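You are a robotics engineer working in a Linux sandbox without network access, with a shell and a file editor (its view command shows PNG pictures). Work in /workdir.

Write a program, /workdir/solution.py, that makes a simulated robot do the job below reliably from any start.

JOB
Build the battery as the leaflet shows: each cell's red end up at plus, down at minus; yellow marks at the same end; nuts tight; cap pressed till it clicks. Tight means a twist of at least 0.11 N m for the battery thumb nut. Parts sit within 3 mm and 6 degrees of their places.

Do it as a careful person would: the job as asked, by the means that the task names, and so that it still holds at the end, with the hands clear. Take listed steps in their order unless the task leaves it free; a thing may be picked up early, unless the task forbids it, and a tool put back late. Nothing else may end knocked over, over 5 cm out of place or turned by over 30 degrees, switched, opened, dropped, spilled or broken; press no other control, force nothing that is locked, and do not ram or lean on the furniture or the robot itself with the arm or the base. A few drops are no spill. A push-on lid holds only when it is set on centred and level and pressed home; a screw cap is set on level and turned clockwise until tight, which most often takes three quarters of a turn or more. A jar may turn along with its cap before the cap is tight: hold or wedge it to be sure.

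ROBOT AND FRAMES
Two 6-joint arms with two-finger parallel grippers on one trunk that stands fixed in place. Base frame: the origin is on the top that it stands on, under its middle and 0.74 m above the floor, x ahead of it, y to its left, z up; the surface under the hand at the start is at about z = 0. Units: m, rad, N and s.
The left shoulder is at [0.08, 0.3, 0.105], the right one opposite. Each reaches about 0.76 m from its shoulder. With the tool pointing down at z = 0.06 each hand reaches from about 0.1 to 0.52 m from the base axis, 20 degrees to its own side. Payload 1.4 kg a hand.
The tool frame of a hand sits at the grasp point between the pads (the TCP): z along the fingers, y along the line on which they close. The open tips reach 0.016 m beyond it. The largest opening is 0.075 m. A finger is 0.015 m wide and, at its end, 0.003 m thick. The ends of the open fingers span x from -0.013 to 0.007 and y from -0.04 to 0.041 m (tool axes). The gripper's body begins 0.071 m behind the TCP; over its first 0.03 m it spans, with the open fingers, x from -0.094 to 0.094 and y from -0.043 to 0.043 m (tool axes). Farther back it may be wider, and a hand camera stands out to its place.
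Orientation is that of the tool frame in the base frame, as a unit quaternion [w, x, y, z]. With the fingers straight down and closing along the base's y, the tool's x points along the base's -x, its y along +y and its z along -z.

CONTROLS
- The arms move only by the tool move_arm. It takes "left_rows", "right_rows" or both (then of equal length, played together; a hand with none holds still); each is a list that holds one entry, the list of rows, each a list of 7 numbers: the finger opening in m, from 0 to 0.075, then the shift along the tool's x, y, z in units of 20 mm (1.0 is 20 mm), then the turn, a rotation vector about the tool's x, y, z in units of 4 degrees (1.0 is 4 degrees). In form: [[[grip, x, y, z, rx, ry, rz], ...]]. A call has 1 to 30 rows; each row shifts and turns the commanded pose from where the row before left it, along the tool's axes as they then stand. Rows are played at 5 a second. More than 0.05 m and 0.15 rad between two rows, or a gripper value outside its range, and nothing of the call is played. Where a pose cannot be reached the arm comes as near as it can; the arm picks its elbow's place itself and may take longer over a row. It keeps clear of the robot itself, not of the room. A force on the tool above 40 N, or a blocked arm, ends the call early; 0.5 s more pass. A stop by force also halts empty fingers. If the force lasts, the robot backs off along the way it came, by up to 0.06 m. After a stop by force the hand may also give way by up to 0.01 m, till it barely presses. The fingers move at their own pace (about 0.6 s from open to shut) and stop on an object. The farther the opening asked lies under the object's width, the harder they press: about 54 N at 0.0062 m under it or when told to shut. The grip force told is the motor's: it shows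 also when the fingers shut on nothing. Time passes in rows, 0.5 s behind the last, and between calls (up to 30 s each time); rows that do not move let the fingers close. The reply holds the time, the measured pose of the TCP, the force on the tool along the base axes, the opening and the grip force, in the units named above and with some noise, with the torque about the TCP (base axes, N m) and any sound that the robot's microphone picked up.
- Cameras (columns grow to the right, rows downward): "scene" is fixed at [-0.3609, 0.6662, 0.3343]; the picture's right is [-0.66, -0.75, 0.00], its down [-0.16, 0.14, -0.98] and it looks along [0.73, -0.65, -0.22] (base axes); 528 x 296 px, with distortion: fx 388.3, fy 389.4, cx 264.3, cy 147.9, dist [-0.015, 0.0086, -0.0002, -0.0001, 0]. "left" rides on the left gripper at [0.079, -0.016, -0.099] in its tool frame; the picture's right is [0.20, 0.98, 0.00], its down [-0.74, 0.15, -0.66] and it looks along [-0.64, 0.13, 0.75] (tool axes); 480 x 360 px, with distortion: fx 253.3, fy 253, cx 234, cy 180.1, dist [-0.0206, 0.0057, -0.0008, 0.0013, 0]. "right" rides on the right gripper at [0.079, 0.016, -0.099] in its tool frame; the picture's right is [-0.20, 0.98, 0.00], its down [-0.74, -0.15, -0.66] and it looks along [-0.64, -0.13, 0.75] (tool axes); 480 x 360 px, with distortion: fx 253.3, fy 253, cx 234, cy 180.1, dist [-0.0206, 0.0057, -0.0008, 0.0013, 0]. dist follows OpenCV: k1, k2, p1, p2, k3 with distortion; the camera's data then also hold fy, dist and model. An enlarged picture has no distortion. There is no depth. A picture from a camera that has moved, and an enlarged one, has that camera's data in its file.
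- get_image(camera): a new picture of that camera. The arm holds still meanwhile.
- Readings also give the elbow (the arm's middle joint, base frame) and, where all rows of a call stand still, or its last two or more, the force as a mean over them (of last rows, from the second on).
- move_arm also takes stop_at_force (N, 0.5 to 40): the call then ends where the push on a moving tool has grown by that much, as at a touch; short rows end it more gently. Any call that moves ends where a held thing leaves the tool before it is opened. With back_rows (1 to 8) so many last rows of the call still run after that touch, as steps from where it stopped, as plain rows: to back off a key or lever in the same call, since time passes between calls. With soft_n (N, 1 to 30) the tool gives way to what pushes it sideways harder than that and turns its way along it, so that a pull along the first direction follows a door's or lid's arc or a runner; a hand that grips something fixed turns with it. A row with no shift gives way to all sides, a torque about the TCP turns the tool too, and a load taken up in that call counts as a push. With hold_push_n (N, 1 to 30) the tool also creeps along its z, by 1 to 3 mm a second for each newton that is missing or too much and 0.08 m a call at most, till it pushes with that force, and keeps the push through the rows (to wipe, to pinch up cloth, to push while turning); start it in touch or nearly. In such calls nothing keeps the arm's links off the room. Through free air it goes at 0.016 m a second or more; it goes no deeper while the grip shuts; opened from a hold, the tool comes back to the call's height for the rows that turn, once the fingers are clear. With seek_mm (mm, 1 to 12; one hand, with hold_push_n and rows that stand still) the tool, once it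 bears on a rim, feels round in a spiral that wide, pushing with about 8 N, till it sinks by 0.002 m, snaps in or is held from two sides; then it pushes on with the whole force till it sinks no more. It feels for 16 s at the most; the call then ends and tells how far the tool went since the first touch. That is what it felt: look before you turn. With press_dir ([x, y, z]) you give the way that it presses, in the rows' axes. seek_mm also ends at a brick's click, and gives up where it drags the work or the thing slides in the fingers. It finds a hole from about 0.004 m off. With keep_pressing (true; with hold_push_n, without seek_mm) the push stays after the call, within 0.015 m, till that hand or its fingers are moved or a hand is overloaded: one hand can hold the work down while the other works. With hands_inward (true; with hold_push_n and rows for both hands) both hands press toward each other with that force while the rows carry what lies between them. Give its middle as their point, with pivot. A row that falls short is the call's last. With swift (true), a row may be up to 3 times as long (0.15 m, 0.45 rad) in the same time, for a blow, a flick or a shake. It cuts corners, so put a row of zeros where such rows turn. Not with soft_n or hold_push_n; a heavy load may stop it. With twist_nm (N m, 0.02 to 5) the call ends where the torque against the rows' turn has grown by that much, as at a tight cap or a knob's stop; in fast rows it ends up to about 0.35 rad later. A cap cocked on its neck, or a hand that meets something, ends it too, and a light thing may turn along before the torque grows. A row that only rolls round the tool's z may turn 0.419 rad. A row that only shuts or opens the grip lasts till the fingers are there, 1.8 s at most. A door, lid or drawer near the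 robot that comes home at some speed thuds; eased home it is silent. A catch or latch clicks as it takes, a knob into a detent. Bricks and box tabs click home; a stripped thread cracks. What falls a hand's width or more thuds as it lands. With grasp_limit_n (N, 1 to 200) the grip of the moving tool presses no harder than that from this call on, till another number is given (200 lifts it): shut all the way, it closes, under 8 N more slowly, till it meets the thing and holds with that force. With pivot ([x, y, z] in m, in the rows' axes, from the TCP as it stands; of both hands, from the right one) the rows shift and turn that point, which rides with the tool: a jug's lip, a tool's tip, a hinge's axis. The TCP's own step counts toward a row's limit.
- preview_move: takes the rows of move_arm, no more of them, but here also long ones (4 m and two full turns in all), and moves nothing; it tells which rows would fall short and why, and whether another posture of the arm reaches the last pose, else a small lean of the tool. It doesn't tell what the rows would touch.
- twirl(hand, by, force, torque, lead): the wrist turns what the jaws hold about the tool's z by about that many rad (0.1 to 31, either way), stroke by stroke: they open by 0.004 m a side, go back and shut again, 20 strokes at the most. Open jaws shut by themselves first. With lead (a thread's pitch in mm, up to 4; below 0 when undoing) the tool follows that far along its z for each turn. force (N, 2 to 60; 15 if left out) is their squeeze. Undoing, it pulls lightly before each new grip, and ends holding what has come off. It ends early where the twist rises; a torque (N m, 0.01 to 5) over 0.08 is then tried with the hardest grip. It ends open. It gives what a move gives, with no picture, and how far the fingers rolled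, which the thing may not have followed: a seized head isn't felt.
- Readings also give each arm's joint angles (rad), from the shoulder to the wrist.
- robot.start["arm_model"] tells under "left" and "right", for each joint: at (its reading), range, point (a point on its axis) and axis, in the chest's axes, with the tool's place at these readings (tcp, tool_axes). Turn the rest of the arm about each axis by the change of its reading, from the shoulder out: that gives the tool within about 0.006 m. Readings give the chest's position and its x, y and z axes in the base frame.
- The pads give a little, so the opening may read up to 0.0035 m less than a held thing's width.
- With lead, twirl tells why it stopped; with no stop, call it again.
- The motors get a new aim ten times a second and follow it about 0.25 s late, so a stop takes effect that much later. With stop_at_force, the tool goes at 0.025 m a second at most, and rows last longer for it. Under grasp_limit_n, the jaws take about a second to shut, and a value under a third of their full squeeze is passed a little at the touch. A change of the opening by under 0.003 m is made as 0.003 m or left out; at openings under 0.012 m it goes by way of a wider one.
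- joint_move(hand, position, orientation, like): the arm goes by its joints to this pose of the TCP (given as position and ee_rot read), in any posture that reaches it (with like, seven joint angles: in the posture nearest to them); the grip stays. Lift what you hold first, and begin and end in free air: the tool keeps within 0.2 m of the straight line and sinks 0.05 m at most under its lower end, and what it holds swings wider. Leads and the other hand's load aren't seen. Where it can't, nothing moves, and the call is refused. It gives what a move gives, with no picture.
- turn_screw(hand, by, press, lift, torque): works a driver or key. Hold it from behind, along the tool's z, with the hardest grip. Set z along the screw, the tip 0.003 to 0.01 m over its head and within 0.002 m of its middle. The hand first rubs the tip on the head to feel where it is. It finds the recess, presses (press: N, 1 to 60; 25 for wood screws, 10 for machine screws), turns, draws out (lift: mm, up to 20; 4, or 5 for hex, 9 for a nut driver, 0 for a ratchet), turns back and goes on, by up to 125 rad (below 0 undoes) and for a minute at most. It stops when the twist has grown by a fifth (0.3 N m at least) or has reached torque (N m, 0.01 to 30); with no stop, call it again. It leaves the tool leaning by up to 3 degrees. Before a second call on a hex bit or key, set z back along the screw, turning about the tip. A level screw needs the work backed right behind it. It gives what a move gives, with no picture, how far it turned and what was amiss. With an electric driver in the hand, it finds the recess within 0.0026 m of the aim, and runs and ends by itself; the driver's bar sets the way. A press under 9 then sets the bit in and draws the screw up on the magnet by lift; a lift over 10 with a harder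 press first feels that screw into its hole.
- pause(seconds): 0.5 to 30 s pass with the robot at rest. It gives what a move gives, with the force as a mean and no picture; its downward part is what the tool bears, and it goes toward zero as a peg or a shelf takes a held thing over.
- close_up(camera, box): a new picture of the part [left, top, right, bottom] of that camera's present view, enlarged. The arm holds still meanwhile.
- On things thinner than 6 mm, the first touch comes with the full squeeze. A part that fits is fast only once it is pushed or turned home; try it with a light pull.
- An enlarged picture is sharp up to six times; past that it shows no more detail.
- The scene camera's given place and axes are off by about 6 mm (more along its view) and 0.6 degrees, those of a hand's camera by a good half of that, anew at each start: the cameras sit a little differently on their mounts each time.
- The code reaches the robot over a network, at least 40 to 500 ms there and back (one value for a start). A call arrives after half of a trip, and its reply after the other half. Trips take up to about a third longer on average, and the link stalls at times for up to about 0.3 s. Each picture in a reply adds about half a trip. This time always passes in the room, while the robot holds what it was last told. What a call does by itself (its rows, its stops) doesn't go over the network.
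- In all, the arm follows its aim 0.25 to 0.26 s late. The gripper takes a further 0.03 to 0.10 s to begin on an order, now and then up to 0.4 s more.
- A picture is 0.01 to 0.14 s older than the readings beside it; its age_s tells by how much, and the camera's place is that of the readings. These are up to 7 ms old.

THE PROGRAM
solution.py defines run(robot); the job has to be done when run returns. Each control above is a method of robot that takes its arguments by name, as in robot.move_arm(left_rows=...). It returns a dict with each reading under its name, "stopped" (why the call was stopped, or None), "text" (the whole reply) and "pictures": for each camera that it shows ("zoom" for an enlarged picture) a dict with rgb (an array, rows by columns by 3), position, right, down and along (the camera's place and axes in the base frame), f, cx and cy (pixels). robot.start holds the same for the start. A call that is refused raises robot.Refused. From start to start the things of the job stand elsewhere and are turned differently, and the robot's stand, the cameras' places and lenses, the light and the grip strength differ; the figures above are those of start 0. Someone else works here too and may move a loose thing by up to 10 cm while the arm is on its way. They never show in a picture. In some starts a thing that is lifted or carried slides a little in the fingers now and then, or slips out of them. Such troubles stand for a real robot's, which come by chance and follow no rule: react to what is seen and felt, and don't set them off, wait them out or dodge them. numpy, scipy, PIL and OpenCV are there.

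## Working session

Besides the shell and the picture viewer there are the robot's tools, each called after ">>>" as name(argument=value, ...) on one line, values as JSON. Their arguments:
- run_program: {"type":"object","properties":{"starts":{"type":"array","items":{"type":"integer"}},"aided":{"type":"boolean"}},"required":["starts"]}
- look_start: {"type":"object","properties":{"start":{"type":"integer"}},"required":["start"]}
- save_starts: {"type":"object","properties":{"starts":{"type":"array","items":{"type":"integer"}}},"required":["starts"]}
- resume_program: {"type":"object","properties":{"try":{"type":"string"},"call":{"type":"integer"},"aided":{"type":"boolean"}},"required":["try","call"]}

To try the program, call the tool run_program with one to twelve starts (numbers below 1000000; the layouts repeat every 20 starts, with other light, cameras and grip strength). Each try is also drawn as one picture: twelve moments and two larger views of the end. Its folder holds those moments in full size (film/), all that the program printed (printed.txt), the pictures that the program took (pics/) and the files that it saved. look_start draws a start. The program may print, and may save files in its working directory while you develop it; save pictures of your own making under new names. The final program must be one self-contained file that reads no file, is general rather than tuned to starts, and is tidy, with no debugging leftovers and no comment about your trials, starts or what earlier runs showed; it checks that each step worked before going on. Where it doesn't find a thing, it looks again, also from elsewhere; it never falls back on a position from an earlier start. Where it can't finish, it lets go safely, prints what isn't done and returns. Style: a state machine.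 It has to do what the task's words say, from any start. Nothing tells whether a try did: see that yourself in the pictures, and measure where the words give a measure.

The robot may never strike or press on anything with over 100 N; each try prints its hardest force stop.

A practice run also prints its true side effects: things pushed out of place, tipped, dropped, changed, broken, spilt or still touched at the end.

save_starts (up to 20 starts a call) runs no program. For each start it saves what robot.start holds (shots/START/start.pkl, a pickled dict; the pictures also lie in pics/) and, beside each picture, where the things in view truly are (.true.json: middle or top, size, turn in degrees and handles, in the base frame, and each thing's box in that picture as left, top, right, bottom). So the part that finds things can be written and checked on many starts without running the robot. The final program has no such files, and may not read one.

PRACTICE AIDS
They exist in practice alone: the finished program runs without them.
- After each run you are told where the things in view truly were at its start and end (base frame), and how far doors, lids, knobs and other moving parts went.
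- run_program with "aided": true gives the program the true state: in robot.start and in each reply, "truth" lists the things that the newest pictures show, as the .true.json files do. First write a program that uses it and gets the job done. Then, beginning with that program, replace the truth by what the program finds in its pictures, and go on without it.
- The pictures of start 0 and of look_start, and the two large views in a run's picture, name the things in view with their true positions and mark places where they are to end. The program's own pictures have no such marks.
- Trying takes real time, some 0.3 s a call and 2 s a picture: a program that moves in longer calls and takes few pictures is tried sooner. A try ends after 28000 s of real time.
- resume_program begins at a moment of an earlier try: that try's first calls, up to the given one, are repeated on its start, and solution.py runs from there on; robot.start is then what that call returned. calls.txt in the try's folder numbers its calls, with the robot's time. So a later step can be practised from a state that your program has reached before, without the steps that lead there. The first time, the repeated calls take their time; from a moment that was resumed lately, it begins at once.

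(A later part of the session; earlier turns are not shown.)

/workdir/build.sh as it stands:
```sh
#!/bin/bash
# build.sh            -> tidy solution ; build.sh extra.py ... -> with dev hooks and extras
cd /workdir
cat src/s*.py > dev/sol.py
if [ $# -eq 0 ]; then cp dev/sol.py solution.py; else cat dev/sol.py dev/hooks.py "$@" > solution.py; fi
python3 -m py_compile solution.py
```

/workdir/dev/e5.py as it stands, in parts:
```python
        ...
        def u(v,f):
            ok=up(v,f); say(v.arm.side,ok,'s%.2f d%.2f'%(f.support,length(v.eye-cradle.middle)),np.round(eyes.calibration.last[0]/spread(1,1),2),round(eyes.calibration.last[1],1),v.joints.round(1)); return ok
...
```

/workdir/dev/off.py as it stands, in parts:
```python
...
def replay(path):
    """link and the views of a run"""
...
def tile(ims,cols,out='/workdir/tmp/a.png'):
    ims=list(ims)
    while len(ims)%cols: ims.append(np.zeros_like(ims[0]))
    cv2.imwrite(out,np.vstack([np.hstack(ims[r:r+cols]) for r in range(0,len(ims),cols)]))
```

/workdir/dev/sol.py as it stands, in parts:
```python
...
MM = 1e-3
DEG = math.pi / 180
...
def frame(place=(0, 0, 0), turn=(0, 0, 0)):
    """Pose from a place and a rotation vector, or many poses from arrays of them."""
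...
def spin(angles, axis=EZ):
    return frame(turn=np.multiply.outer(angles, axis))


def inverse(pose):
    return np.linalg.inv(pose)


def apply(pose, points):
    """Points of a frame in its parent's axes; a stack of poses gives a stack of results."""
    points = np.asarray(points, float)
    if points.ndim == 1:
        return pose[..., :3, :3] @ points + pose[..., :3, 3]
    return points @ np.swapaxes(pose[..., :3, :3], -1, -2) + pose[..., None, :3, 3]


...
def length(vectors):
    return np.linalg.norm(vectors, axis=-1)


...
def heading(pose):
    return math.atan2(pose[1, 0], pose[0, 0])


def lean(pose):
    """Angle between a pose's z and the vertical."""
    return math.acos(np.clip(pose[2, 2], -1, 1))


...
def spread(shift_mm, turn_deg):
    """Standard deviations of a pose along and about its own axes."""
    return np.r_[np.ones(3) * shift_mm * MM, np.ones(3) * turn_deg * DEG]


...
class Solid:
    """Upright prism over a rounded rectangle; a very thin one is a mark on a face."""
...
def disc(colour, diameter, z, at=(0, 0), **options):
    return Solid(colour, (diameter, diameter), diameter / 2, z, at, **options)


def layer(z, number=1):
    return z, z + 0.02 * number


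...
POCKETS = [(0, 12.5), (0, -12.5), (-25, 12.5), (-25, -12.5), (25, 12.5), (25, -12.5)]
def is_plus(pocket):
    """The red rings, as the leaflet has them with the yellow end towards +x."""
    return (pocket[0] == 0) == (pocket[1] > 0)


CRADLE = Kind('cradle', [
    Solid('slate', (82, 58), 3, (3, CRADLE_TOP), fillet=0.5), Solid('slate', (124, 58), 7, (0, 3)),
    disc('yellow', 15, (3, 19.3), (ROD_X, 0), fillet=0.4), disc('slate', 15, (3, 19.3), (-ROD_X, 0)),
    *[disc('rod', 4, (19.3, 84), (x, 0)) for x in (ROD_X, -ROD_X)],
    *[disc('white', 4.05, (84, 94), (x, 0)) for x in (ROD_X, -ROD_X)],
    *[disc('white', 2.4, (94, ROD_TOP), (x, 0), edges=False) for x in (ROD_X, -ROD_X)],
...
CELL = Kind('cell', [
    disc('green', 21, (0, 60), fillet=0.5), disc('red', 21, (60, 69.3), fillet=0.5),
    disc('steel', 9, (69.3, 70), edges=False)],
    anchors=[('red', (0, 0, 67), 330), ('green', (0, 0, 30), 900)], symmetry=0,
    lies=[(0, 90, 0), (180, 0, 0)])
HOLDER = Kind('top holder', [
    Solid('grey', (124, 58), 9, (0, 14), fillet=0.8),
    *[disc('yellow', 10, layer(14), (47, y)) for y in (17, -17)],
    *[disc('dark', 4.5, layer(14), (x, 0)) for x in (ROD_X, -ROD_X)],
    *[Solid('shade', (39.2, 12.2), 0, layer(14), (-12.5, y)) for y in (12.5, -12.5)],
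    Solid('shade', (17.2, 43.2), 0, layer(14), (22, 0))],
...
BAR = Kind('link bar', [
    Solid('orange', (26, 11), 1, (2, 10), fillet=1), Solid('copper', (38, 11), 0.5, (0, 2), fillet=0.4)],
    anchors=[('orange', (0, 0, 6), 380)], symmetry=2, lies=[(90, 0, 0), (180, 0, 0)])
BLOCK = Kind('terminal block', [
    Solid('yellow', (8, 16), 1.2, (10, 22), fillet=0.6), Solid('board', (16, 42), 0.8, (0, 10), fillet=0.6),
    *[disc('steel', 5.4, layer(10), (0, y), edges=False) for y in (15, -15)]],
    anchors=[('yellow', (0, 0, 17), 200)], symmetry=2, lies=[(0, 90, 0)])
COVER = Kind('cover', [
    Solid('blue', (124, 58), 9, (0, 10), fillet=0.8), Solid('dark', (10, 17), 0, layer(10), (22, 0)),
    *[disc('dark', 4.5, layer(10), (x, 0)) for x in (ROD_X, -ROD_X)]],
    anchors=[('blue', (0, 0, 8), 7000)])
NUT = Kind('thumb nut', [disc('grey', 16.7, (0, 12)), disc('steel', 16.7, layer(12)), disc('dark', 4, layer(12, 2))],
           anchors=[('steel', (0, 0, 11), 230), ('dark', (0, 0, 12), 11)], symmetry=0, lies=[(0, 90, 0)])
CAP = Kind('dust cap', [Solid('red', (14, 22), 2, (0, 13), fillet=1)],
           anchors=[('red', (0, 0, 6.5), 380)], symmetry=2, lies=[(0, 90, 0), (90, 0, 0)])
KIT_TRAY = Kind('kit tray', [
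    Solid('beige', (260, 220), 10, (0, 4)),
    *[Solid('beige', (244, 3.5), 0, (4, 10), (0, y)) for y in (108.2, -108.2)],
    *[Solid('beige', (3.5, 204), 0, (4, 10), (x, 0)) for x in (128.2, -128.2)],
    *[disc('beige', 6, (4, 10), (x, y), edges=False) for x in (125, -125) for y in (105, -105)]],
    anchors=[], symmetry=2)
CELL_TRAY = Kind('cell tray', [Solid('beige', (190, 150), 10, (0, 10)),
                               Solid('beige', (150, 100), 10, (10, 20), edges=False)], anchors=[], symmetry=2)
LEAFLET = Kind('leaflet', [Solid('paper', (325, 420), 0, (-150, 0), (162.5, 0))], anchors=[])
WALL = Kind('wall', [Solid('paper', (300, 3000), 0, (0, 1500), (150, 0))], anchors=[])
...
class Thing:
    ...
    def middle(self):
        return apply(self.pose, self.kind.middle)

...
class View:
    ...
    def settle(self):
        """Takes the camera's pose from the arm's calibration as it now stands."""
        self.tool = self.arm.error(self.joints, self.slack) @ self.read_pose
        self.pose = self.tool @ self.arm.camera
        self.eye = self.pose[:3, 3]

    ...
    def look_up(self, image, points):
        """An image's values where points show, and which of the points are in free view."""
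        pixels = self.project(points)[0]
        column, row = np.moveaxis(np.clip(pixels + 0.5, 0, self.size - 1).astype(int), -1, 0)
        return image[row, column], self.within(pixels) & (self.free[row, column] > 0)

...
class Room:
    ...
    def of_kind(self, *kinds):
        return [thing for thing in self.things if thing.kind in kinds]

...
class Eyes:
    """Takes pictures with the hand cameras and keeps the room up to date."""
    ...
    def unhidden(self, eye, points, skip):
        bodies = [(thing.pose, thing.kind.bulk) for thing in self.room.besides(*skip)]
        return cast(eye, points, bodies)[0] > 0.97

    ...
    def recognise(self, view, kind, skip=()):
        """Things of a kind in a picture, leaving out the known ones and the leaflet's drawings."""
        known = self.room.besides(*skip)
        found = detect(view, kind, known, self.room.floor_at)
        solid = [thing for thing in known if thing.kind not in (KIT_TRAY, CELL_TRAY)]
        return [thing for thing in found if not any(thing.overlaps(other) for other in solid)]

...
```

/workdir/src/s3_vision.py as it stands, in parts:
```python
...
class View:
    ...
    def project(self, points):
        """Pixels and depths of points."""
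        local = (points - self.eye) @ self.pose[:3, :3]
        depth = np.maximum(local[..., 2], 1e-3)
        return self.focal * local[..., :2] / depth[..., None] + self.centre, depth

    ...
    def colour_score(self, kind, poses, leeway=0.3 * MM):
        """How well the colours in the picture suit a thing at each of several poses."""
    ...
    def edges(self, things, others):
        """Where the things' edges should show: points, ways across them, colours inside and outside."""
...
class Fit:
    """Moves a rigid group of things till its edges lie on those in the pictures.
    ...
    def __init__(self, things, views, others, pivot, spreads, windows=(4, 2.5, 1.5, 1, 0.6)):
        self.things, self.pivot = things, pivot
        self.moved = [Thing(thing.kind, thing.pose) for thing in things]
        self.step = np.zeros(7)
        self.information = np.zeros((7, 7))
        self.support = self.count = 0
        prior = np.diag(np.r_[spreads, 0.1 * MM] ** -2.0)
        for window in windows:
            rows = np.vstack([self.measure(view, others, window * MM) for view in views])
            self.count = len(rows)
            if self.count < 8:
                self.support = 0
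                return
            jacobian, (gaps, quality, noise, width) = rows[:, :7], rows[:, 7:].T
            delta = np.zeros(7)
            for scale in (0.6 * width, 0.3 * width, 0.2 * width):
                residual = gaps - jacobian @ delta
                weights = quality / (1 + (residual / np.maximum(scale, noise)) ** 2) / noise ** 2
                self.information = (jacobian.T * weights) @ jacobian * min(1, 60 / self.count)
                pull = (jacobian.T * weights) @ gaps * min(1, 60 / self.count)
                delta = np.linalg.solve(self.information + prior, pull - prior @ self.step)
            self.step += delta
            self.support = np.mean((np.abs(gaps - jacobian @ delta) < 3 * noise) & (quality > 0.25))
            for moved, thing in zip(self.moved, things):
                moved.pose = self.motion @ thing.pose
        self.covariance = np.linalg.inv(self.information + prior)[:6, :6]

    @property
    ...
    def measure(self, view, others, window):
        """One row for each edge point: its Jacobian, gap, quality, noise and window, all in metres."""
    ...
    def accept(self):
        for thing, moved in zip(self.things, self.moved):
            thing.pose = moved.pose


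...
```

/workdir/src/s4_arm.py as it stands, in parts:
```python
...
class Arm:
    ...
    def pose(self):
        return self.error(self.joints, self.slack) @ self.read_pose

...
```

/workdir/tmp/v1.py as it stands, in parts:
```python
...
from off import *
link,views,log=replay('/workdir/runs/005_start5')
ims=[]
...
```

>>> run_program(starts=[5,9,16,19], aided=true)

```text
start 5: the program ran to its end; ended at 186 s after 122 calls; force stops 0; side effects: none; picture: runs/009_start5/film.png
truly, at the start (base frame, m): cell cradle middle [0.295, 0.123, 0.048], turned -22.0 degrees; round cell middle [0.238, 0.408, 0.039], turned 106.0 degrees; round cell middle [0.348, 0.384, 0.039], turned 123.0 degrees; round cell middle [0.242, 0.343, 0.039], turned 129.0 degrees; round cell middle [0.332, 0.345, 0.039], turned -90.0 degrees; round cell middle [0.248, 0.298, 0.039], turned -112.0 degrees; round cell middle [0.332, 0.288, 0.039], turned -90.0 degrees; link bar middle [0.142, -0.229, 0.005], turned 21.0 degrees; link bar middle [0.268, -0.198, 0.009], turned -90.0 degrees; top holder middle [0.272, -0.08, 0.011], turned -90.0 degrees; terminal block middle [0.322, -0.178, 0.015], turned -90.0 degrees; battery cover middle [0.362, -0.08, 0.009], turned -90.0 degrees; battery thumb nut middle [0.38, -0.178, 0.01], turned -90.0 degrees; battery thumb nut middle [0.419, -0.265, 0.008], turned 15.0 degrees; dust cap middle [0.382, -0.229, 0.011], turned 81.0 degrees; cell tray middle [0.294, 0.345, 0.01], turned -90.0 degrees
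truly, at the end (base frame, m): cell cradle middle [0.295, 0.123, 0.048], turned -22.0 degrees; round cell middle [0.238, 0.408, 0.039], turned 106.0 degrees; round cell middle [0.348, 0.384, 0.039], turned 123.0 degrees; round cell middle [0.242, 0.343, 0.039], turned 129.0 degrees; round cell middle [0.332, 0.345, 0.039], turned -90.0 degrees; round cell middle [0.248, 0.298, 0.039], turned -112.0 degrees; round cell middle [0.332, 0.288, 0.039], turned -90.0 degrees; link bar middle [0.142, -0.229, 0.005], turned 21.0 degrees; link bar middle [0.268, -0.198, 0.009], turned -90.0 degrees; top holder middle [0.272, -0.08, 0.011], turned -90.0 degrees; terminal block middle [0.322, -0.178, 0.015], turned -90.0 degrees; battery cover middle [0.362, -0.08, 0.009], turned -90.0 degrees; battery thumb nut middle [0.38, -0.178, 0.01], turned -90.0 degrees; battery thumb nut middle [0.419, -0.265, 0.008], turned 15.0 degrees; dust cap middle [0.382, -0.229, 0.011], turned 81.0 degrees; battery leaflet middle [0.558, 0.165, 0.133], turned -96.0 degrees
90.35049962997437

start 9: the program ran to its end; ended at 213 s after 119 calls; force stops 0; side effects: none; picture: runs/009_start9/film.png
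truly, at the start (base frame, m): cell cradle middle [0.336, 0.059, 0.048], turned 131.0 degrees; round cell middle [0.235, 0.323, 0.039], turned 120.0 degrees; round cell middle [0.411, 0.426, 0.011], turned 90.0 degrees; round cell middle [0.272, 0.295, 0.039], turned -90.0 degrees; round cell middle [0.332, 0.295, 0.039], turned -90.0 degrees; round cell middle [0.242, 0.214, 0.039], turned -175.0 degrees; round cell middle [0.301, 0.216, 0.039], turned -41.0 degrees; link bar middle [0.376, -0.24, 0.009], turned 3.0 degrees; top holder middle [0.256, -0.138, 0.011], turned -89.0 degrees; terminal block middle [0.308, -0.235, 0.015], turned -89.0 degrees; battery cover middle [0.346, -0.136, 0.009], turned -89.0 degrees; battery thumb nut middle [0.29, -0.282, 0.01], turned 160.0 degrees; dust cap middle [0.379, -0.293, 0.011], turned -151.0 degrees; cell tray middle [0.294, 0.295, 0.01], turned -90.0 degrees; battery kit tray middle [0.289, -0.187, 0.005], turned -89.0 degrees; battery leaflet middle [0.572, 0.087, 0.133], turned -93.0 degrees
truly, at the end (base frame, m): cell cradle middle [0.336, 0.059, 0.048], turned 131.0 degrees; round cell middle [0.235, 0.323, 0.039], turned 120.0 degrees; round cell middle [0.411, 0.426, 0.011], turned 90.0 degrees; round cell middle [0.272, 0.295, 0.039], turned -90.0 degrees; round cell middle [0.332, 0.295, 0.039], turned -90.0 degrees; round cell middle [0.242, 0.214, 0.039], turned -175.0 degrees; round cell middle [0.301, 0.216, 0.039], turned -41.0 degrees; link bar middle [0.126, -0.194, 0.005], turned 13.0 degrees; link bar middle [0.376, -0.24, 0.009], turned 3.0 degrees; top holder middle [0.256, -0.138, 0.011], turned -89.0 degrees; terminal block middle [0.308, -0.235, 0.015], turned -89.0 degrees; battery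 cover middle [0.346, -0.136, 0.009], turned -89.0 degrees; battery thumb nut middle [0.29, -0.282, 0.01], turned 160.0 degrees; battery thumb nut middle [0.19, -0.128, 0.01], turned -171.0 degrees; dust cap middle [0.379, -0.293, 0.011], turned -151.0 degrees; cell tray middle [0.294, 0.295, 0.01], turned -90.0 degrees
95.0643470287323

start 16: the program ran to its end; ended at 174 s after 116 calls; force stops 0; side effects: none; picture: runs/009_start16/film.png
truly, at the start (base frame, m): cell cradle middle [0.332, -0.186, 0.048], turned 170.0 degrees; round cell middle [0.12, -0.018, 0.039], turned -45.0 degrees; round cell middle [0.162, 0.024, 0.039], turned -45.0 degrees; round cell middle [0.161, -0.059, 0.039], turned -45.0 degrees; round cell middle [0.208, 0.011, 0.039], turned -120.0 degrees; round cell middle [0.201, -0.099, 0.039], turned -45.0 degrees; round cell middle [0.244, -0.057, 0.039], turned -45.0 degrees; link bar middle [0.396, -0.606, 0.005], turned 90.0 degrees; link bar middle [0.445, -0.424, 0.009], turned -13.0 degrees; top holder middle [0.461, -0.359, 0.011], turned -45.0 degrees; terminal block middle [0.609, -0.378, 0.015], turned 52.0 degrees; battery cover middle [0.525, -0.296, 0.009], turned -45.0 degrees; battery thumb nut middle [0.668, -0.349, 0.006], turned 92.0 degrees; battery thumb nut middle [0.637, -0.288, 0.006], turned 170.0 degrees; dust cap middle [0.44, -0.256, 0.007], turned -45.0 degrees; battery kit tray middle [0.519, -0.372, 0.005], turned -45.0 degrees
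truly, at the end (base frame, m): cell cradle middle [0.332, -0.186, 0.048], turned 170.0 degrees; round cell middle [0.12, -0.018, 0.039], turned -45.0 degrees; round cell middle [0.162, 0.024, 0.039], turned -45.0 degrees; round cell middle [0.161, -0.059, 0.039], turned -45.0 degrees; round cell middle [0.208, 0.011, 0.039], turned -120.0 degrees; round cell middle [0.201, -0.099, 0.039], turned -45.0 degrees; round cell middle [0.244, -0.057, 0.039], turned -45.0 degrees; link bar middle [0.396, -0.606, 0.005], turned 90.0 degrees; top holder middle [0.461, -0.359, 0.011], turned -45.0 degrees; terminal block middle [0.609, -0.378, 0.015], turned 52.0 degrees; battery cover middle [0.525, -0.296, 0.009], turned -45.0 degrees; battery thumb nut middle [0.668, -0.349, 0.006], turned 92.0 degrees; battery thumb nut middle [0.637, -0.288, 0.006], turned 170.0 degrees; dust cap middle [0.44, -0.256, 0.007], turned -45.0 degrees; cell tray middle [0.176, -0.043, 0.01], turned -45.0 degrees; battery leaflet middle [0.53, -0.034, 0.133], turned -38.0 degrees
90.20342230796814

start 19: the program ran to its end; ended at 204 s after 124 calls; force stops 0; side effects: none; picture: runs/009_start19/film.png
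truly, at the start (base frame, m): cell cradle middle [0.342, 0.233, 0.048], turned 46.0 degrees; round cell middle [0.272, 0.503, 0.039], turned -90.0 degrees; round cell middle [0.332, 0.503, 0.039], turned -90.0 degrees; round cell middle [0.253, 0.468, 0.039], turned 88.0 degrees; round cell middle [0.332, 0.445, 0.039], turned -90.0 degrees; round cell middle [0.272, 0.388, 0.039], turned -90.0 degrees; round cell middle [0.332, 0.388, 0.039], turned -90.0 degrees; link bar middle [0.081, -0.102, 0.005], turned 21.0 degrees; link bar middle [0.268, -0.098, 0.009], turned -90.0 degrees; top holder middle [0.251, 0.033, 0.011], turned 94.0 degrees; terminal block middle [0.424, -0.168, 0.011], turned -13.0 degrees; battery cover middle [0.362, 0.02, 0.009], turned -90.0 degrees; battery thumb nut middle [0.274, -0.147, 0.01], turned 172.0 degrees; battery thumb nut middle [0.381, -0.144, 0.01], turned -78.0 degrees; dust cap middle [0.377, -0.101, 0.011], turned -74.0 degrees; cell tray middle [0.294, 0.445, 0.01], turned -90.0 degrees
truly, at the end (base frame, m): cell cradle middle [0.342, 0.233, 0.048], turned 46.0 degrees; round cell middle [0.272, 0.503, 0.039], turned -90.0 degrees; round cell middle [0.332, 0.503, 0.039], turned -90.0 degrees; round cell middle [0.253, 0.468, 0.039], turned 88.0 degrees; round cell middle [0.332, 0.445, 0.039], turned -90.0 degrees; round cell middle [0.272, 0.388, 0.039], turned -90.0 degrees; round cell middle [0.332, 0.388, 0.039], turned -90.0 degrees; link bar middle [0.081, -0.102, 0.005], turned 21.0 degrees; link bar middle [0.268, -0.098, 0.009], turned -90.0 degrees; top holder middle [0.251, 0.033, 0.011], turned 94.0 degrees; terminal block middle [0.424, -0.168, 0.011], turned -13.0 degrees; battery cover middle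 [0.362, 0.02, 0.009], turned -90.0 degrees; battery thumb nut middle [0.274, -0.147, 0.01], turned 172.0 degrees; battery thumb nut middle [0.381, -0.144, 0.01], turned -78.0 degrees; dust cap middle [0.377, -0.101, 0.011], turned -74.0 degrees; cell tray middle [0.294, 0.445, 0.01], turned -90.0 degrees
94.76479053497314
```

```bash
cd /workdir && cat >> dev/off.py <<'EOF'
KINDS={k.name:k for k in vars(sol).values() if isinstance(k,Kind)}
TN={'cell cradle':CRADLE,'round cell':CELL,'link bar':BAR,'top holder':HOLDER,'terminal block':BLOCK,'battery cover':COVER,'battery thumb nut':NUT,'dust cap':CAP,'cell tray':CELL_TRAY,'battery kit tray':KIT_TRAY}
def load(run):
    path='/workdir/runs/'+run; link,views,log=replay(path); out=pickle.load(open(path+'/out.pkl','rb'))
    for a,e in zip(link.arms,out['errors']): a.errors=e
    for v in views: v.settle()
    room=Room(link.arms); ts=[Thing(KINDS[n],p) for n,p in out['things']]
    room.things=[t for t in ts if t.kind not in (LEAFLET,WALL)]; room.screens=[t for t in ts if t.kind in (LEAFLET,WALL)]
    eyes=Eyes(link,room); eyes.wide_views=[v for v in views if v.focal<260]
    T={}
    for n,k,r in log:
        for t in r.get('truth') or []: T[t['name'],tuple(np.round(t['centre'],2))]=t
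    T=[t for t in T.values() if t['name'] in TN]
    c=[t for t in T if 'cradle' in t['name']][0]
    A=room.of_kind(CRADLE)[0].pose@inverse(frame((*c['centre'][:2],0),(0,0,c['yaw']*DEG)))
    truth=[]
    for t in T:
        k=TN[t['name']]; R=spin(t['yaw']*DEG)
        if t['tilt']>60: R=R@frame(turn=(0,math.pi/2,0))
        th=Thing(k,A@frame(t['centre'])@R@frame(-k.middle)); th.t=t; truth.append(th)
    return link,room,eyes,views,truth
EOF
cat > tmp/v8.py <<'EOF'
import sys,os; sys.path.insert(0,'/workdir/dev')
from off import *
for run in sys.argv[1:]:
    link,room,eyes,views,truth=load(run); t0=time.time()
    print(run,[(t.kind.name,np.round((t.middle-u.middle)[:2]*1e3),round((heading(t.pose)-heading(u.pose))/DEG+90)%180-90) for t in room.of_kind(KIT_TRAY,CELL_TRAY) for u in truth if u.kind is t.kind])
    last=max(i for i,v in enumerate(views) if v.focal<260 and i<70); stat={}
    for i,v in list(enumerate(views))[-19:]:
        for k in (CELL,HOLDER,COVER,BAR,BLOCK,CAP,NUT):
            found=eyes.recognise(v,k); tr=[t for t in truth if t.kind is k]
            for f in found:
                if not any(length(f.middle-t.middle)<.012 for t in tr): print('  FP',i,k.name,f.middle.round(3),round(f.merit,2),round(lean(f.pose)/DEG))
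            for t in tr:
                pts=apply(t.pose,k.corners)
                vis=v.look_up(v.free,pts)[1].all() and eyes.unhidden(v.eye,pts,[]).all()
                hit=[f for f in found if length(f.middle-t.middle)<.012]
                if vis or hit: stat.setdefault(k.name,[]).append('%d:%s'%(i,'%.2f'%hit[0].merit if hit else '--(%.1f)'%(v.focal/length(t.middle-v.eye)/1e3)))
    for k,s in stat.items(): print('  ',k,' '.join(s))
    print('  time',time.time()-t0)
EOF
python3 tmp/v8.py 009_start5 009_start9 > tmp/o1.txt & python3 tmp/v8.py 009_start16 009_start19 > tmp/o2.txt; wait; cat tmp/o1.txt tmp/o2.txt | cut -c1-330
```

```text
009_start5 [('kit tray', array([ 5., -3.]), 3), ('cell tray', array([2., 2.]), 3)]
  FP 45 cell [0.341 0.384 0.013] 0.42 177
  FP 45 dust cap [0.229 0.341 0.079] 0.67 91
  FP 45 dust cap [0.398 0.411 0.014] 0.47 91
  FP 47 thumb nut [ 0.376 -0.175  0.022] 0.64 2
  FP 48 dust cap [ 0.374 -0.223  0.033] 1.0 86
  FP 48 thumb nut [ 0.376 -0.176  0.025] 0.63 1
  FP 49 dust cap [0.354 0.335 0.032] 0.49 2
  FP 49 dust cap [0.385 0.377 0.012] 0.49 90
  FP 51 dust cap [0.378 0.341 0.014] 0.54 89
  FP 51 dust cap [0.269 0.277 0.021] 0.52 89
  FP 52 dust cap [0.239 0.412 0.057] 0.57 93
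  FP 54 dust cap [0.381 0.305 0.008] 0.52 92
  FP 58 thumb nut [0.217 0.325 0.013] 0.47 90
  FP 59 dust cap [ 0.373 -0.224  0.025] 1.0 86
  FP 59 thumb nut [ 0.373 -0.176  0.022] 0.63 2
  FP 61 dust cap [0.374 0.394 0.022] 0.5 90
  FP 61 dust cap [0.239 0.418 0.042] 0.47 3
   top holder 44:0.69 46:0.88 50:0.86
   cover 44:--(1.8)
   link bar 44:0.84 47:0.98 48:0.96 50:0.89 57:0.69 60:0.65
   terminal block 44:0.63 47:0.76 48:0.87 50:0.66
   cell 45:0.65 45:0.67 45:0.57 45:0.75 49:0.65 49:0.58 49:0.63 49:0.63 51:0.65 51:0.56 51:0.63 52:0.65 53:0.80 54:0.81 56:0.73 61:0.68 61:0.56
   thumb nut 47:--(1.6) 48:--(1.6) 59:0.67
   dust cap 48:0.99 59:1.00
  time 12.435082912445068
009_start9 [('kit tray', array([ 4., -2.]), 2), ('cell tray', array([2., 4.]), -3)]
  FP 44 dust cap [0.325 0.301 0.089] 0.7 97
  FP 44 dust cap [0.295 0.209 0.049] 0.55 8
  FP 45 dust cap [0.269 0.304 0.087] 0.73 94
  FP 45 dust cap [0.224 0.318 0.022] 0.7 92
  FP 46 thumb nut [ 0.183 -0.135  0.019] 0.73 2
  FP 46 thumb nut [ 0.278 -0.283  0.021] 0.62 1
  FP 47 cell [0.419 0.427 0.017] 0.51 90
  FP 48 dust cap [0.293 0.217 0.075] 0.68 93
  FP 48 dust cap [0.26  0.218 0.029] 0.47 3
  FP 52 cell [0.341 0.299 0.023] 0.34 91
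  FP 54 thumb nut [ 0.278 -0.282  0.023] 0.58 1
  FP 55 dust cap [0.318 0.219 0.04 ] 0.49 1
  FP 56 cell [0.337 0.298 0.029] 0.55 1
  FP 56 dust cap [0.368 0.3   0.028] 0.6 90
  FP 56 dust cap [0.308 0.305 0.02 ] 0.47 88
  FP 57 dust cap [0.257 0.209 0.024] 0.49 91
  FP 59 thumb nut [ 0.227 -0.098  0.005] 0.57 87
  FP 60 dust cap [0.232 0.215 0.095] 0.69 95
  FP 62 dust cap [0.278 0.22  0.015] 0.51 2
   cell 44:0.75 44:0.76 44:0.77 45:0.51 45:0.72 47:0.67 47:0.67 47:0.68 47:0.72 47:0.74 48:0.58 48:0.55 48:0.64 48:0.68 49:0.61 49:0.64 50:0.62 52:0.64 52:0.82 55:0.71 55:0.73 56:0.63 56:0.76 57:0.52 57:0.76 57:0.65 57:0.75 60:0.74 62:0.63
   top holder 46:0.87 53:0.77
   link bar 46:0.64 53:0.84 54:0.85 59:0.39
   terminal block 46:--(1.6) 53:0.64 54:0.60
   thumb nut 46:--(1.7) 46:--(1.7) 53:--(1.3) 53:0.61 54:--(1.8) 59:0.48 61:0.66
   dust cap 53:0.93 54:0.95
  time 12.116569519042969
009_start16 [('kit tray', array([ 8., -3.]), 2), ('cell tray', array([ 2., -1.]), 2)]
  FP 46 thumb nut [ 0.658 -0.331  0.016] 0.58 2
  FP 46 thumb nut [ 0.627 -0.273  0.015] 0.44 3
  FP 46 thumb nut [ 0.456 -0.433  0.005] 0.36 88
  FP 49 dust cap [ 0.432 -0.257  0.022] 0.94 96
  FP 51 thumb nut [ 0.658 -0.336  0.016] 0.66 3
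  FP 51 thumb nut [ 0.624 -0.279  0.018] 0.55 2
  FP 56 cell [0.2   0.007 0.03 ] 0.56 2
  FP 60 dust cap [0.159 0.02  0.079] 0.67 92
  FP 60 thumb nut [-0.032 -0.036  0.012] 0.55 89
  FP 62 dust cap [ 0.413 -0.231  0.057] 0.84 115
  FP 64 cell [ 0.117 -0.02   0.05 ] 0.46 2
   top holder 46:0.95 48:0.78 49:0.89 52:0.80 54:0.68 57:0.63
   link bar 46:0.79 48:0.78 52:0.97 54:0.74 57:0.80
   terminal block 46:--(1.5) 48:0.64 49:0.78
   thumb nut 46:--(1.3) 46:0.69 49:0.54 51:--(1.6)
   cell 47:0.81 47:0.60 47:0.65 47:0.70 53:0.73 56:0.69 56:0.79 60:0.61 60:0.66 63:0.62 64:0.62
   cover 49:--(1.8)
   dust cap 49:0.96 62:0.98
  time 13.60891604423523
009_start19 [('kit tray', array([5., 1.]), 1), ('cell tray', array([-1.,  2.]), -2)]
  FP 47 dust cap [0.284 0.515 0.038] 0.53 86
  FP 47 dust cap [0.355 0.452 0.033] 0.45 2
  FP 47 dust cap [0.374 0.385 0.012] 0.39 91
  FP 49 dust cap [ 0.363 -0.102  0.027] 1.0 85
  FP 50 dust cap [0.346 0.468 0.035] 0.55 2
  FP 50 dust cap [0.352 0.476 0.02 ] 0.49 89
  FP 50 dust cap [0.352 0.409 0.027] 0.47 3
  FP 55 dust cap [ 0.362 -0.102  0.029] 0.96 84
  FP 60 cell [0.324 0.497 0.053] 0.36 2
  FP 60 dust cap [0.347 0.53  0.022] 0.41 85
  FP 62 cell [0.261 0.352 0.049] 0.36 82
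  FP 62 dust cap [0.267 0.373 0.032] 0.58 4
  FP 62 dust cap [0.335 0.374 0.033] 0.48 4
   top holder 46:0.90 54:0.93 56:0.82 57:0.88
   link bar 46:0.84 51:0.94 64:0.80
   terminal block 46:0.54
   dust cap 46:0.97 49:1.00 55:1.00 59:0.94
   thumb nut 46:--(1.3) 46:--(1.3) 51:0.74 55:0.60 64:0.73
   cell 47:0.58 47:0.54 47:0.55 47:0.55 50:0.53 50:0.64 50:0.52 53:0.77 58:0.74 60:0.68 61:0.77 62:0.74 62:0.80
   cover 49:0.38
  time 11.566140174865723
```

```bash
cd /workdir && cat >> dev/off.py <<'EOF'
def crop(v,things,others=(),size=360,margin=1.25,extra=None):
    """overlay of edge points (green = matched, magenta = not) round the things"""
    P=np.vstack([apply(t.pose,t.kind.corners) for t in things[:1]]); px=v.project(P)[0]; c=(px.min(0)+px.max(0))/2; w=np.ptp(px,axis=0).max()*margin; s=size/w
    M=np.array([[s,0,size/2-s*c[0]],[0,s,size/2-s*c[1]]]); im=cv2.warpAffine(np.ascontiguousarray(v.raw[...,::-1]),M,(size,size),flags=cv2.INTER_CUBIC)
    f=Fit(list(things),[v],list(others),frame(),spread(1,1),windows=()); r=f.measure(v,list(others),.6*MM); p=v.edges(list(things),list(others))[0]
    for u,row in zip(v.project(p)[0]@M[:,:2].T+M[:,2],r):
        cv2.circle(im,tuple(np.round(u).astype(int)),1,(0,255,255) if abs(row[7])<3*row[9] and row[8]>.25 else (255,0,255),-1)
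    return im
EOF
cat > tmp/v9.py <<'EOF'
import sys,os; sys.path.insert(0,'/workdir/dev')
from off import *
link,room,eyes,views,truth=load('009_start5')
l2,v2,_=replay('/workdir/runs/005_start5')
for a,b in zip(l2.arms,link.arms): a.errors=b.errors
ims=[]
for i,k in ((2,CRADLE),(8,COVER),(9,BLOCK),(10,BLOCK),(11,BAR),(13,CAP),(14,NUT),(-19,CELL)):
    v=v2[i] if i>0 else views[53]; v.settle()
    t=min([t for t in truth if t.kind is k] ,key=lambda t:length(v.project(t.middle)[0]-(240,180)))
    t=Thing(k,t.pose)
    oth=room.of_kind(KIT_TRAY,CELL_TRAY)
    f=Fit([t],[v],oth,frame(t.middle),spread((9,9,.3),(.2,.2,8)),windows=(10,6,4,2.5,1.5,1,.6)); f.accept()
    print(k.name,round(f.support,2),f.count,(f.step/np.r_[spread(1,1),MM]).round(2),v.colour_score(k,t.pose[None]))
    ims.append(crop(v,[t],oth,size=440,margin=1.05))
tile(ims,4)
EOF
python3 - <<'EOF'
s=open('/workdir/src/s3_vision.py').read()
s=s.replace("""        self.support = self.count = 0
""","""        self.support = self.count = 0
        self.covariance = np.diag(spreads ** 2)
""").replace("""        self.covariance = np.linalg.inv(self.information + prior)[:6, :6]
""","""            self.covariance = np.linalg.inv(information + prior)[:6, :6]
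""").replace("        self.information = np.zeros((7, 7))\n","").replace("self.information","information")
open('/workdir/src/s3_vision.py','w').write(s)
EOF
./build.sh dev/e5.py; python3 tmp/v9.py
```

```text
cradle 0.87 676 [-0.32  0.82  0.35  0.08 -0.    0.12 -0.06] [0.8733]
cover 0.74 184 [-1.91 -0.01 -0.55 -0.18  0.09  0.17 -0.19] [0.4612]
terminal block 0.8 119 [-1.32 -0.73 -0.12  0.04  0.11 -0.04 -0.19] [0.7362]
terminal block 0.94 108 [-0.03 -1.06 -0.08  0.08 -0.02 -0.17 -0.12] [0.793]
link bar 0.99 97 [-0.23 -0.3   0.16  0.06 -0.08  0.26 -0.03] [0.9999]
dust cap 0.98 55 [-0.97  0.19 -0.1  -0.07  0.02  0.59 -0.11] [0.9887]
thumb nut 0.47 87 [-0.44 -1.2   0.08 -0.02 -0.03 -0.    0.1 ] [0.5817]
cell 0.67 109 [ 1.98  0.9   0.17  0.2  -0.16  0.39  0.33] [0.8762]
```

View /workdir/tmp/a.png

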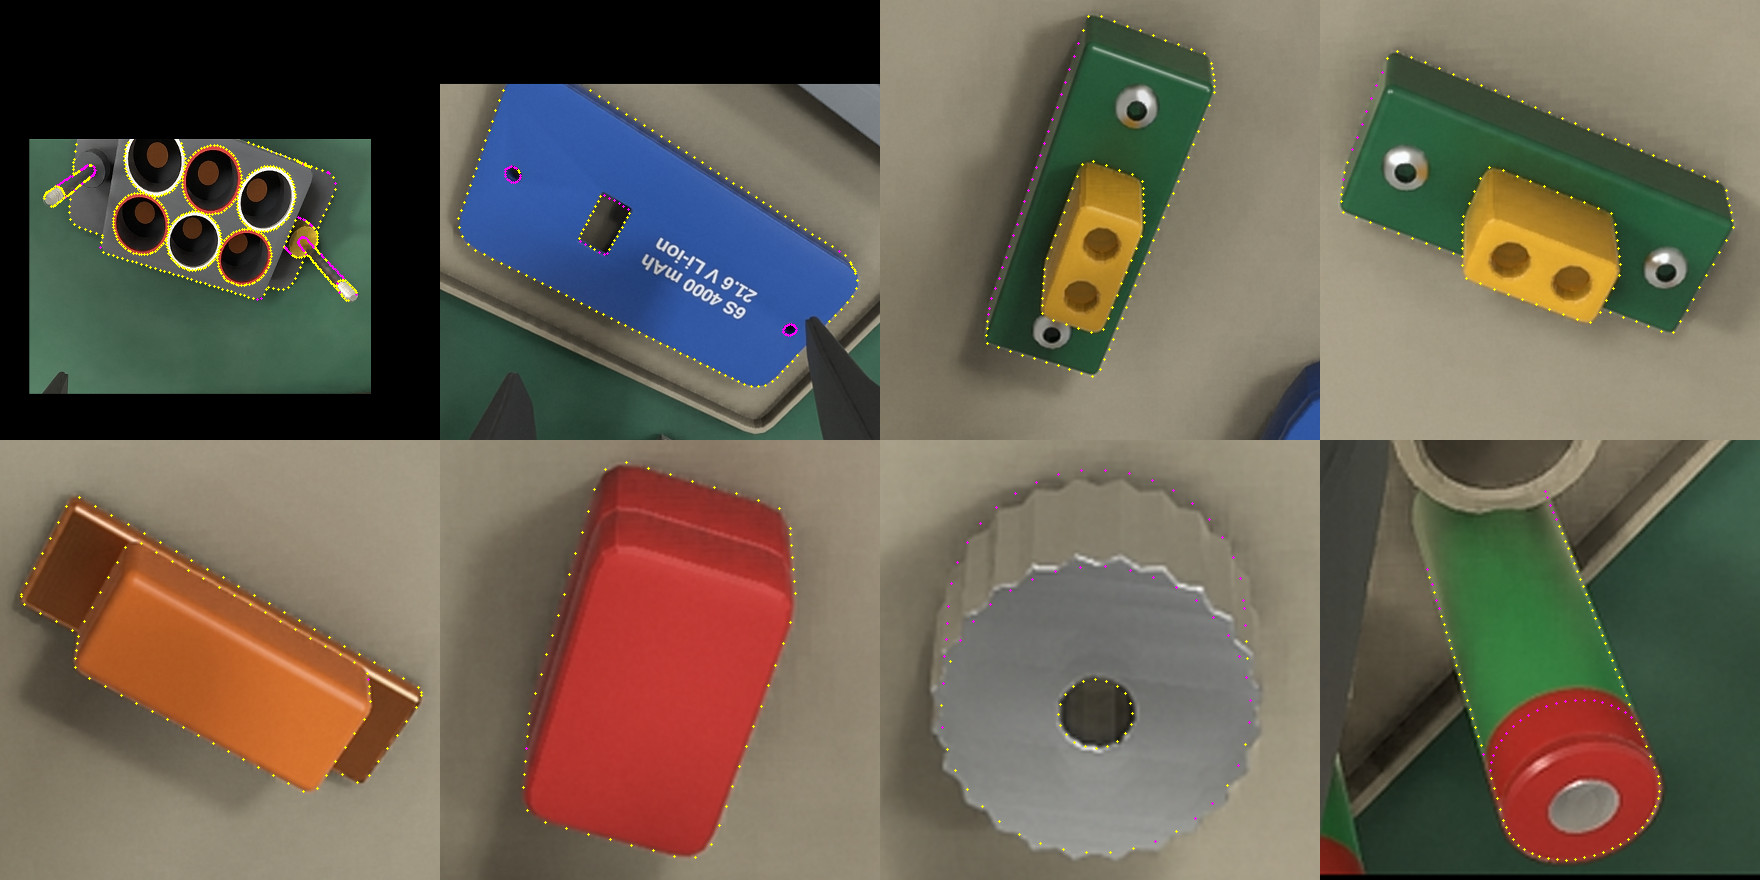

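```bash
cd /workdir && cat > tmp/s1.py <<'EOF'
import sys,os; sys.path.insert(0,'/workdir/dev')
from off import *
class K:
    def __init__(s,solids,like): s.solids=solids; s.middle=like.middle; s.corners=like.corners
F={
'cell':(CELL,dict(band=58,top=69.3,d=21,fil=.5,btn=8.),lambda p:[disc('green',p['d'],(0,p['band'])),disc('red',p['d'],(p['band'],p['top']),fillet=p['fil']),disc('steel',p['btn'],(69.98,70))]),
'nut':(NUT,dict(d=17,hole=4.),lambda p:[disc('grey',16.7,(0,12),edges=False),disc('steel',p['d'],layer(12)),disc('dark',p['hole'],layer(12,2))]),
'cover':(COVER,dict(r=9,fil=.8,wx=10,wy=17,at=22,hole=4.2),lambda p:[Solid('blue',(124,58),p['r'],(0,10),fillet=p['fil']),Solid('dark',(p['wx'],p['wy']),0,layer(10),(p['at'],0)),*[disc('dark',p['hole'],layer(10),(x,0)) for x in (52,-52)]]),
'holder':(HOLDER,dict(r=9,fil=.8,dot=10,dx=47,dy=17,hole=4.4,px=39.2,py=12.2,pat=-12.5,bx=17.2,by=43.2,bat=22),lambda p:[Solid('grey',(124,58),p['r'],(0,14),fillet=p['fil']),*[disc('yellow',p['dot'],layer(14),(p['dx'],y*p['dy'])) for y in (1,-1)],*[disc('dark',p['hole'],layer(14),(x,0)) for x in (52,-52)],*[Solid('shade',(p['px'],p['py']),0,layer(14),(p['pat'],y)) for y in (12.5,-12.5)],Solid('shade',(p['bx'],p['by']),0,layer(14),(p['bat'],0))]),
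'cradle':(CRADLE,dict(top=32,bl=82,br=3,pr=7,ph=3,ring=25.1,col=19.3,cd=15,th=84,tt=94,td=4.05),lambda p:[Solid('slate',(p['bl'],58),p['br'],(3,p['top']),fillet=.5),Solid('slate',(124,58),p['pr'],(0,p['ph'])),disc('yellow',p['cd'],(3,p['col']),(52,0),fillet=.4),disc('slate',p['cd'],(3,p['col']),(-52,0)),*[disc('rod',4,(19.3,p['th']),(x,0)) for x in (52,-52)],*[disc('white',p['td'],(p['th'],p['tt']),(x,0)) for x in (52,-52)],*[disc('red' if is_plus(at) else 'white',p['ring'],layer(p['top']),at) for at in POCKETS],*[disc('dark',21.6,layer(p['top'],2),at,edges=False) for at in POCKETS]]),
}
data={}
for run in ('009_start5','009_start19','009_start9'):
    link,room,eyes,views,truth=load(run); views=views[-19:] if sys.argv[1]!='cradle' else [v for v in views[8:42] if v.focal>270][::3]
    if run=='009_start5':
        l2,v2,_=replay('/workdir/runs/005_start5')
        for a,b in zip(l2.arms,link.arms): a.errors=b.errors
        for v in v2: v.settle()
        views=v2+views
    for name in sys.argv[1:]:
        k,p,mk=F[name]
        for v in views:
            for t in truth:
                if t.kind is k and t.t['tilt']<3 and v.look_up(v.free,apply(t.pose,k.corners))[1].mean()>.7 and v.focal/length(t.middle-v.eye)>1700:
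                    oth=[u for u in truth if u is not t]; u=Thing(K(mk(p),k),t.pose)
                    f=Fit([u],[v],oth,frame(t.middle),spread((9,9,.3),(.2,.2,8)),windows=(10,6,4,2.5,1.5,1,.6)); f.accept()
                    if f.support>.55 and f.count>50: data.setdefault(name,[]).append((v,u,oth))
for name in sys.argv[1:]:
    k,p,mk=F[name]; D=sorted(data[name],key=lambda d:-d[0].focal/length(d[1].middle-d[0].eye))[:8]; p=dict(p)
    def cost(p):
        kk=K(mk(p),k); c=[]
        for v,u,oth in D:
            w=Thing(kk,u.pose); f=Fit([w],[v],oth,frame(u.middle),spread((9,9,.5),(.2,.2,8)),windows=(.8,)); f.step[6]=0
            r=f.measure(v,oth,.8*MM); c.append(np.mean(1-(r[:,8]>.2)/(1+(r[:,7]/.2e-3)**2)))
        return np.mean(c)
    best=cost(p); print(name,len(D),round(best,3))
    for st in (1,.4,.15):
        for key in p:
            for s in (st,-st):
                while True:
                    q=dict(p); q[key]=max(q[key]+s,0) if q[key]>=0 else q[key]+s; c=cost(q)
                    if c<best-2e-4: best,p=c,q
                    else: break
        for v,u,oth in D:
            u.kind=K(mk(p),k); Fit([u],[v],oth,frame(u.middle),spread((9,9,.3),(.2,.2,8)),windows=(1,.6)).accept()
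        best=cost(p)
    print('  ',round(best,3),{a:round(b,2) for a,b in p.items()})
EOF
python3 tmp/s1.py cell nut cover holder > tmp/o1.txt 2>&1 & python3 tmp/s1.py cradle > tmp/o2.txt 2>&1; wait; cat tmp/o1.txt tmp/o2.txt
```

```text
cell 8 0.629
   0.258 {'band': 57.95, 'top': 70.3, 'd': 21.15, 'fil': 0.65, 'btn': 8.0}
nut 5 0.476
   0.267 {'d': 17.6, 'hole': 3.75}
cover 5 0.463
   0.365 {'r': 8.2, 'fil': 0.8, 'wx': 10.4, 'wy': 18.4, 'at': 22, 'hole': 4.95}
holder 3 0.242
   0.159 {'r': 8.4, 'fil': 0.55, 'dot': 10, 'dx': 47.15, 'dy': 17, 'hole': 4.55, 'px': 39.45, 'py': 12.35, 'pat': -12.5, 'bx': 17.45, 'by': 43.35, 'bat': 22}
cradle 8 0.394
   0.307 {'top': 31.75, 'bl': 81.6, 'br': 5, 'pr': 8.4, 'ph': 2.75, 'ring': 25.25, 'col': 19.5, 'cd': 14, 'th': 84.4, 'tt': 95, 'td': 4.05}
```

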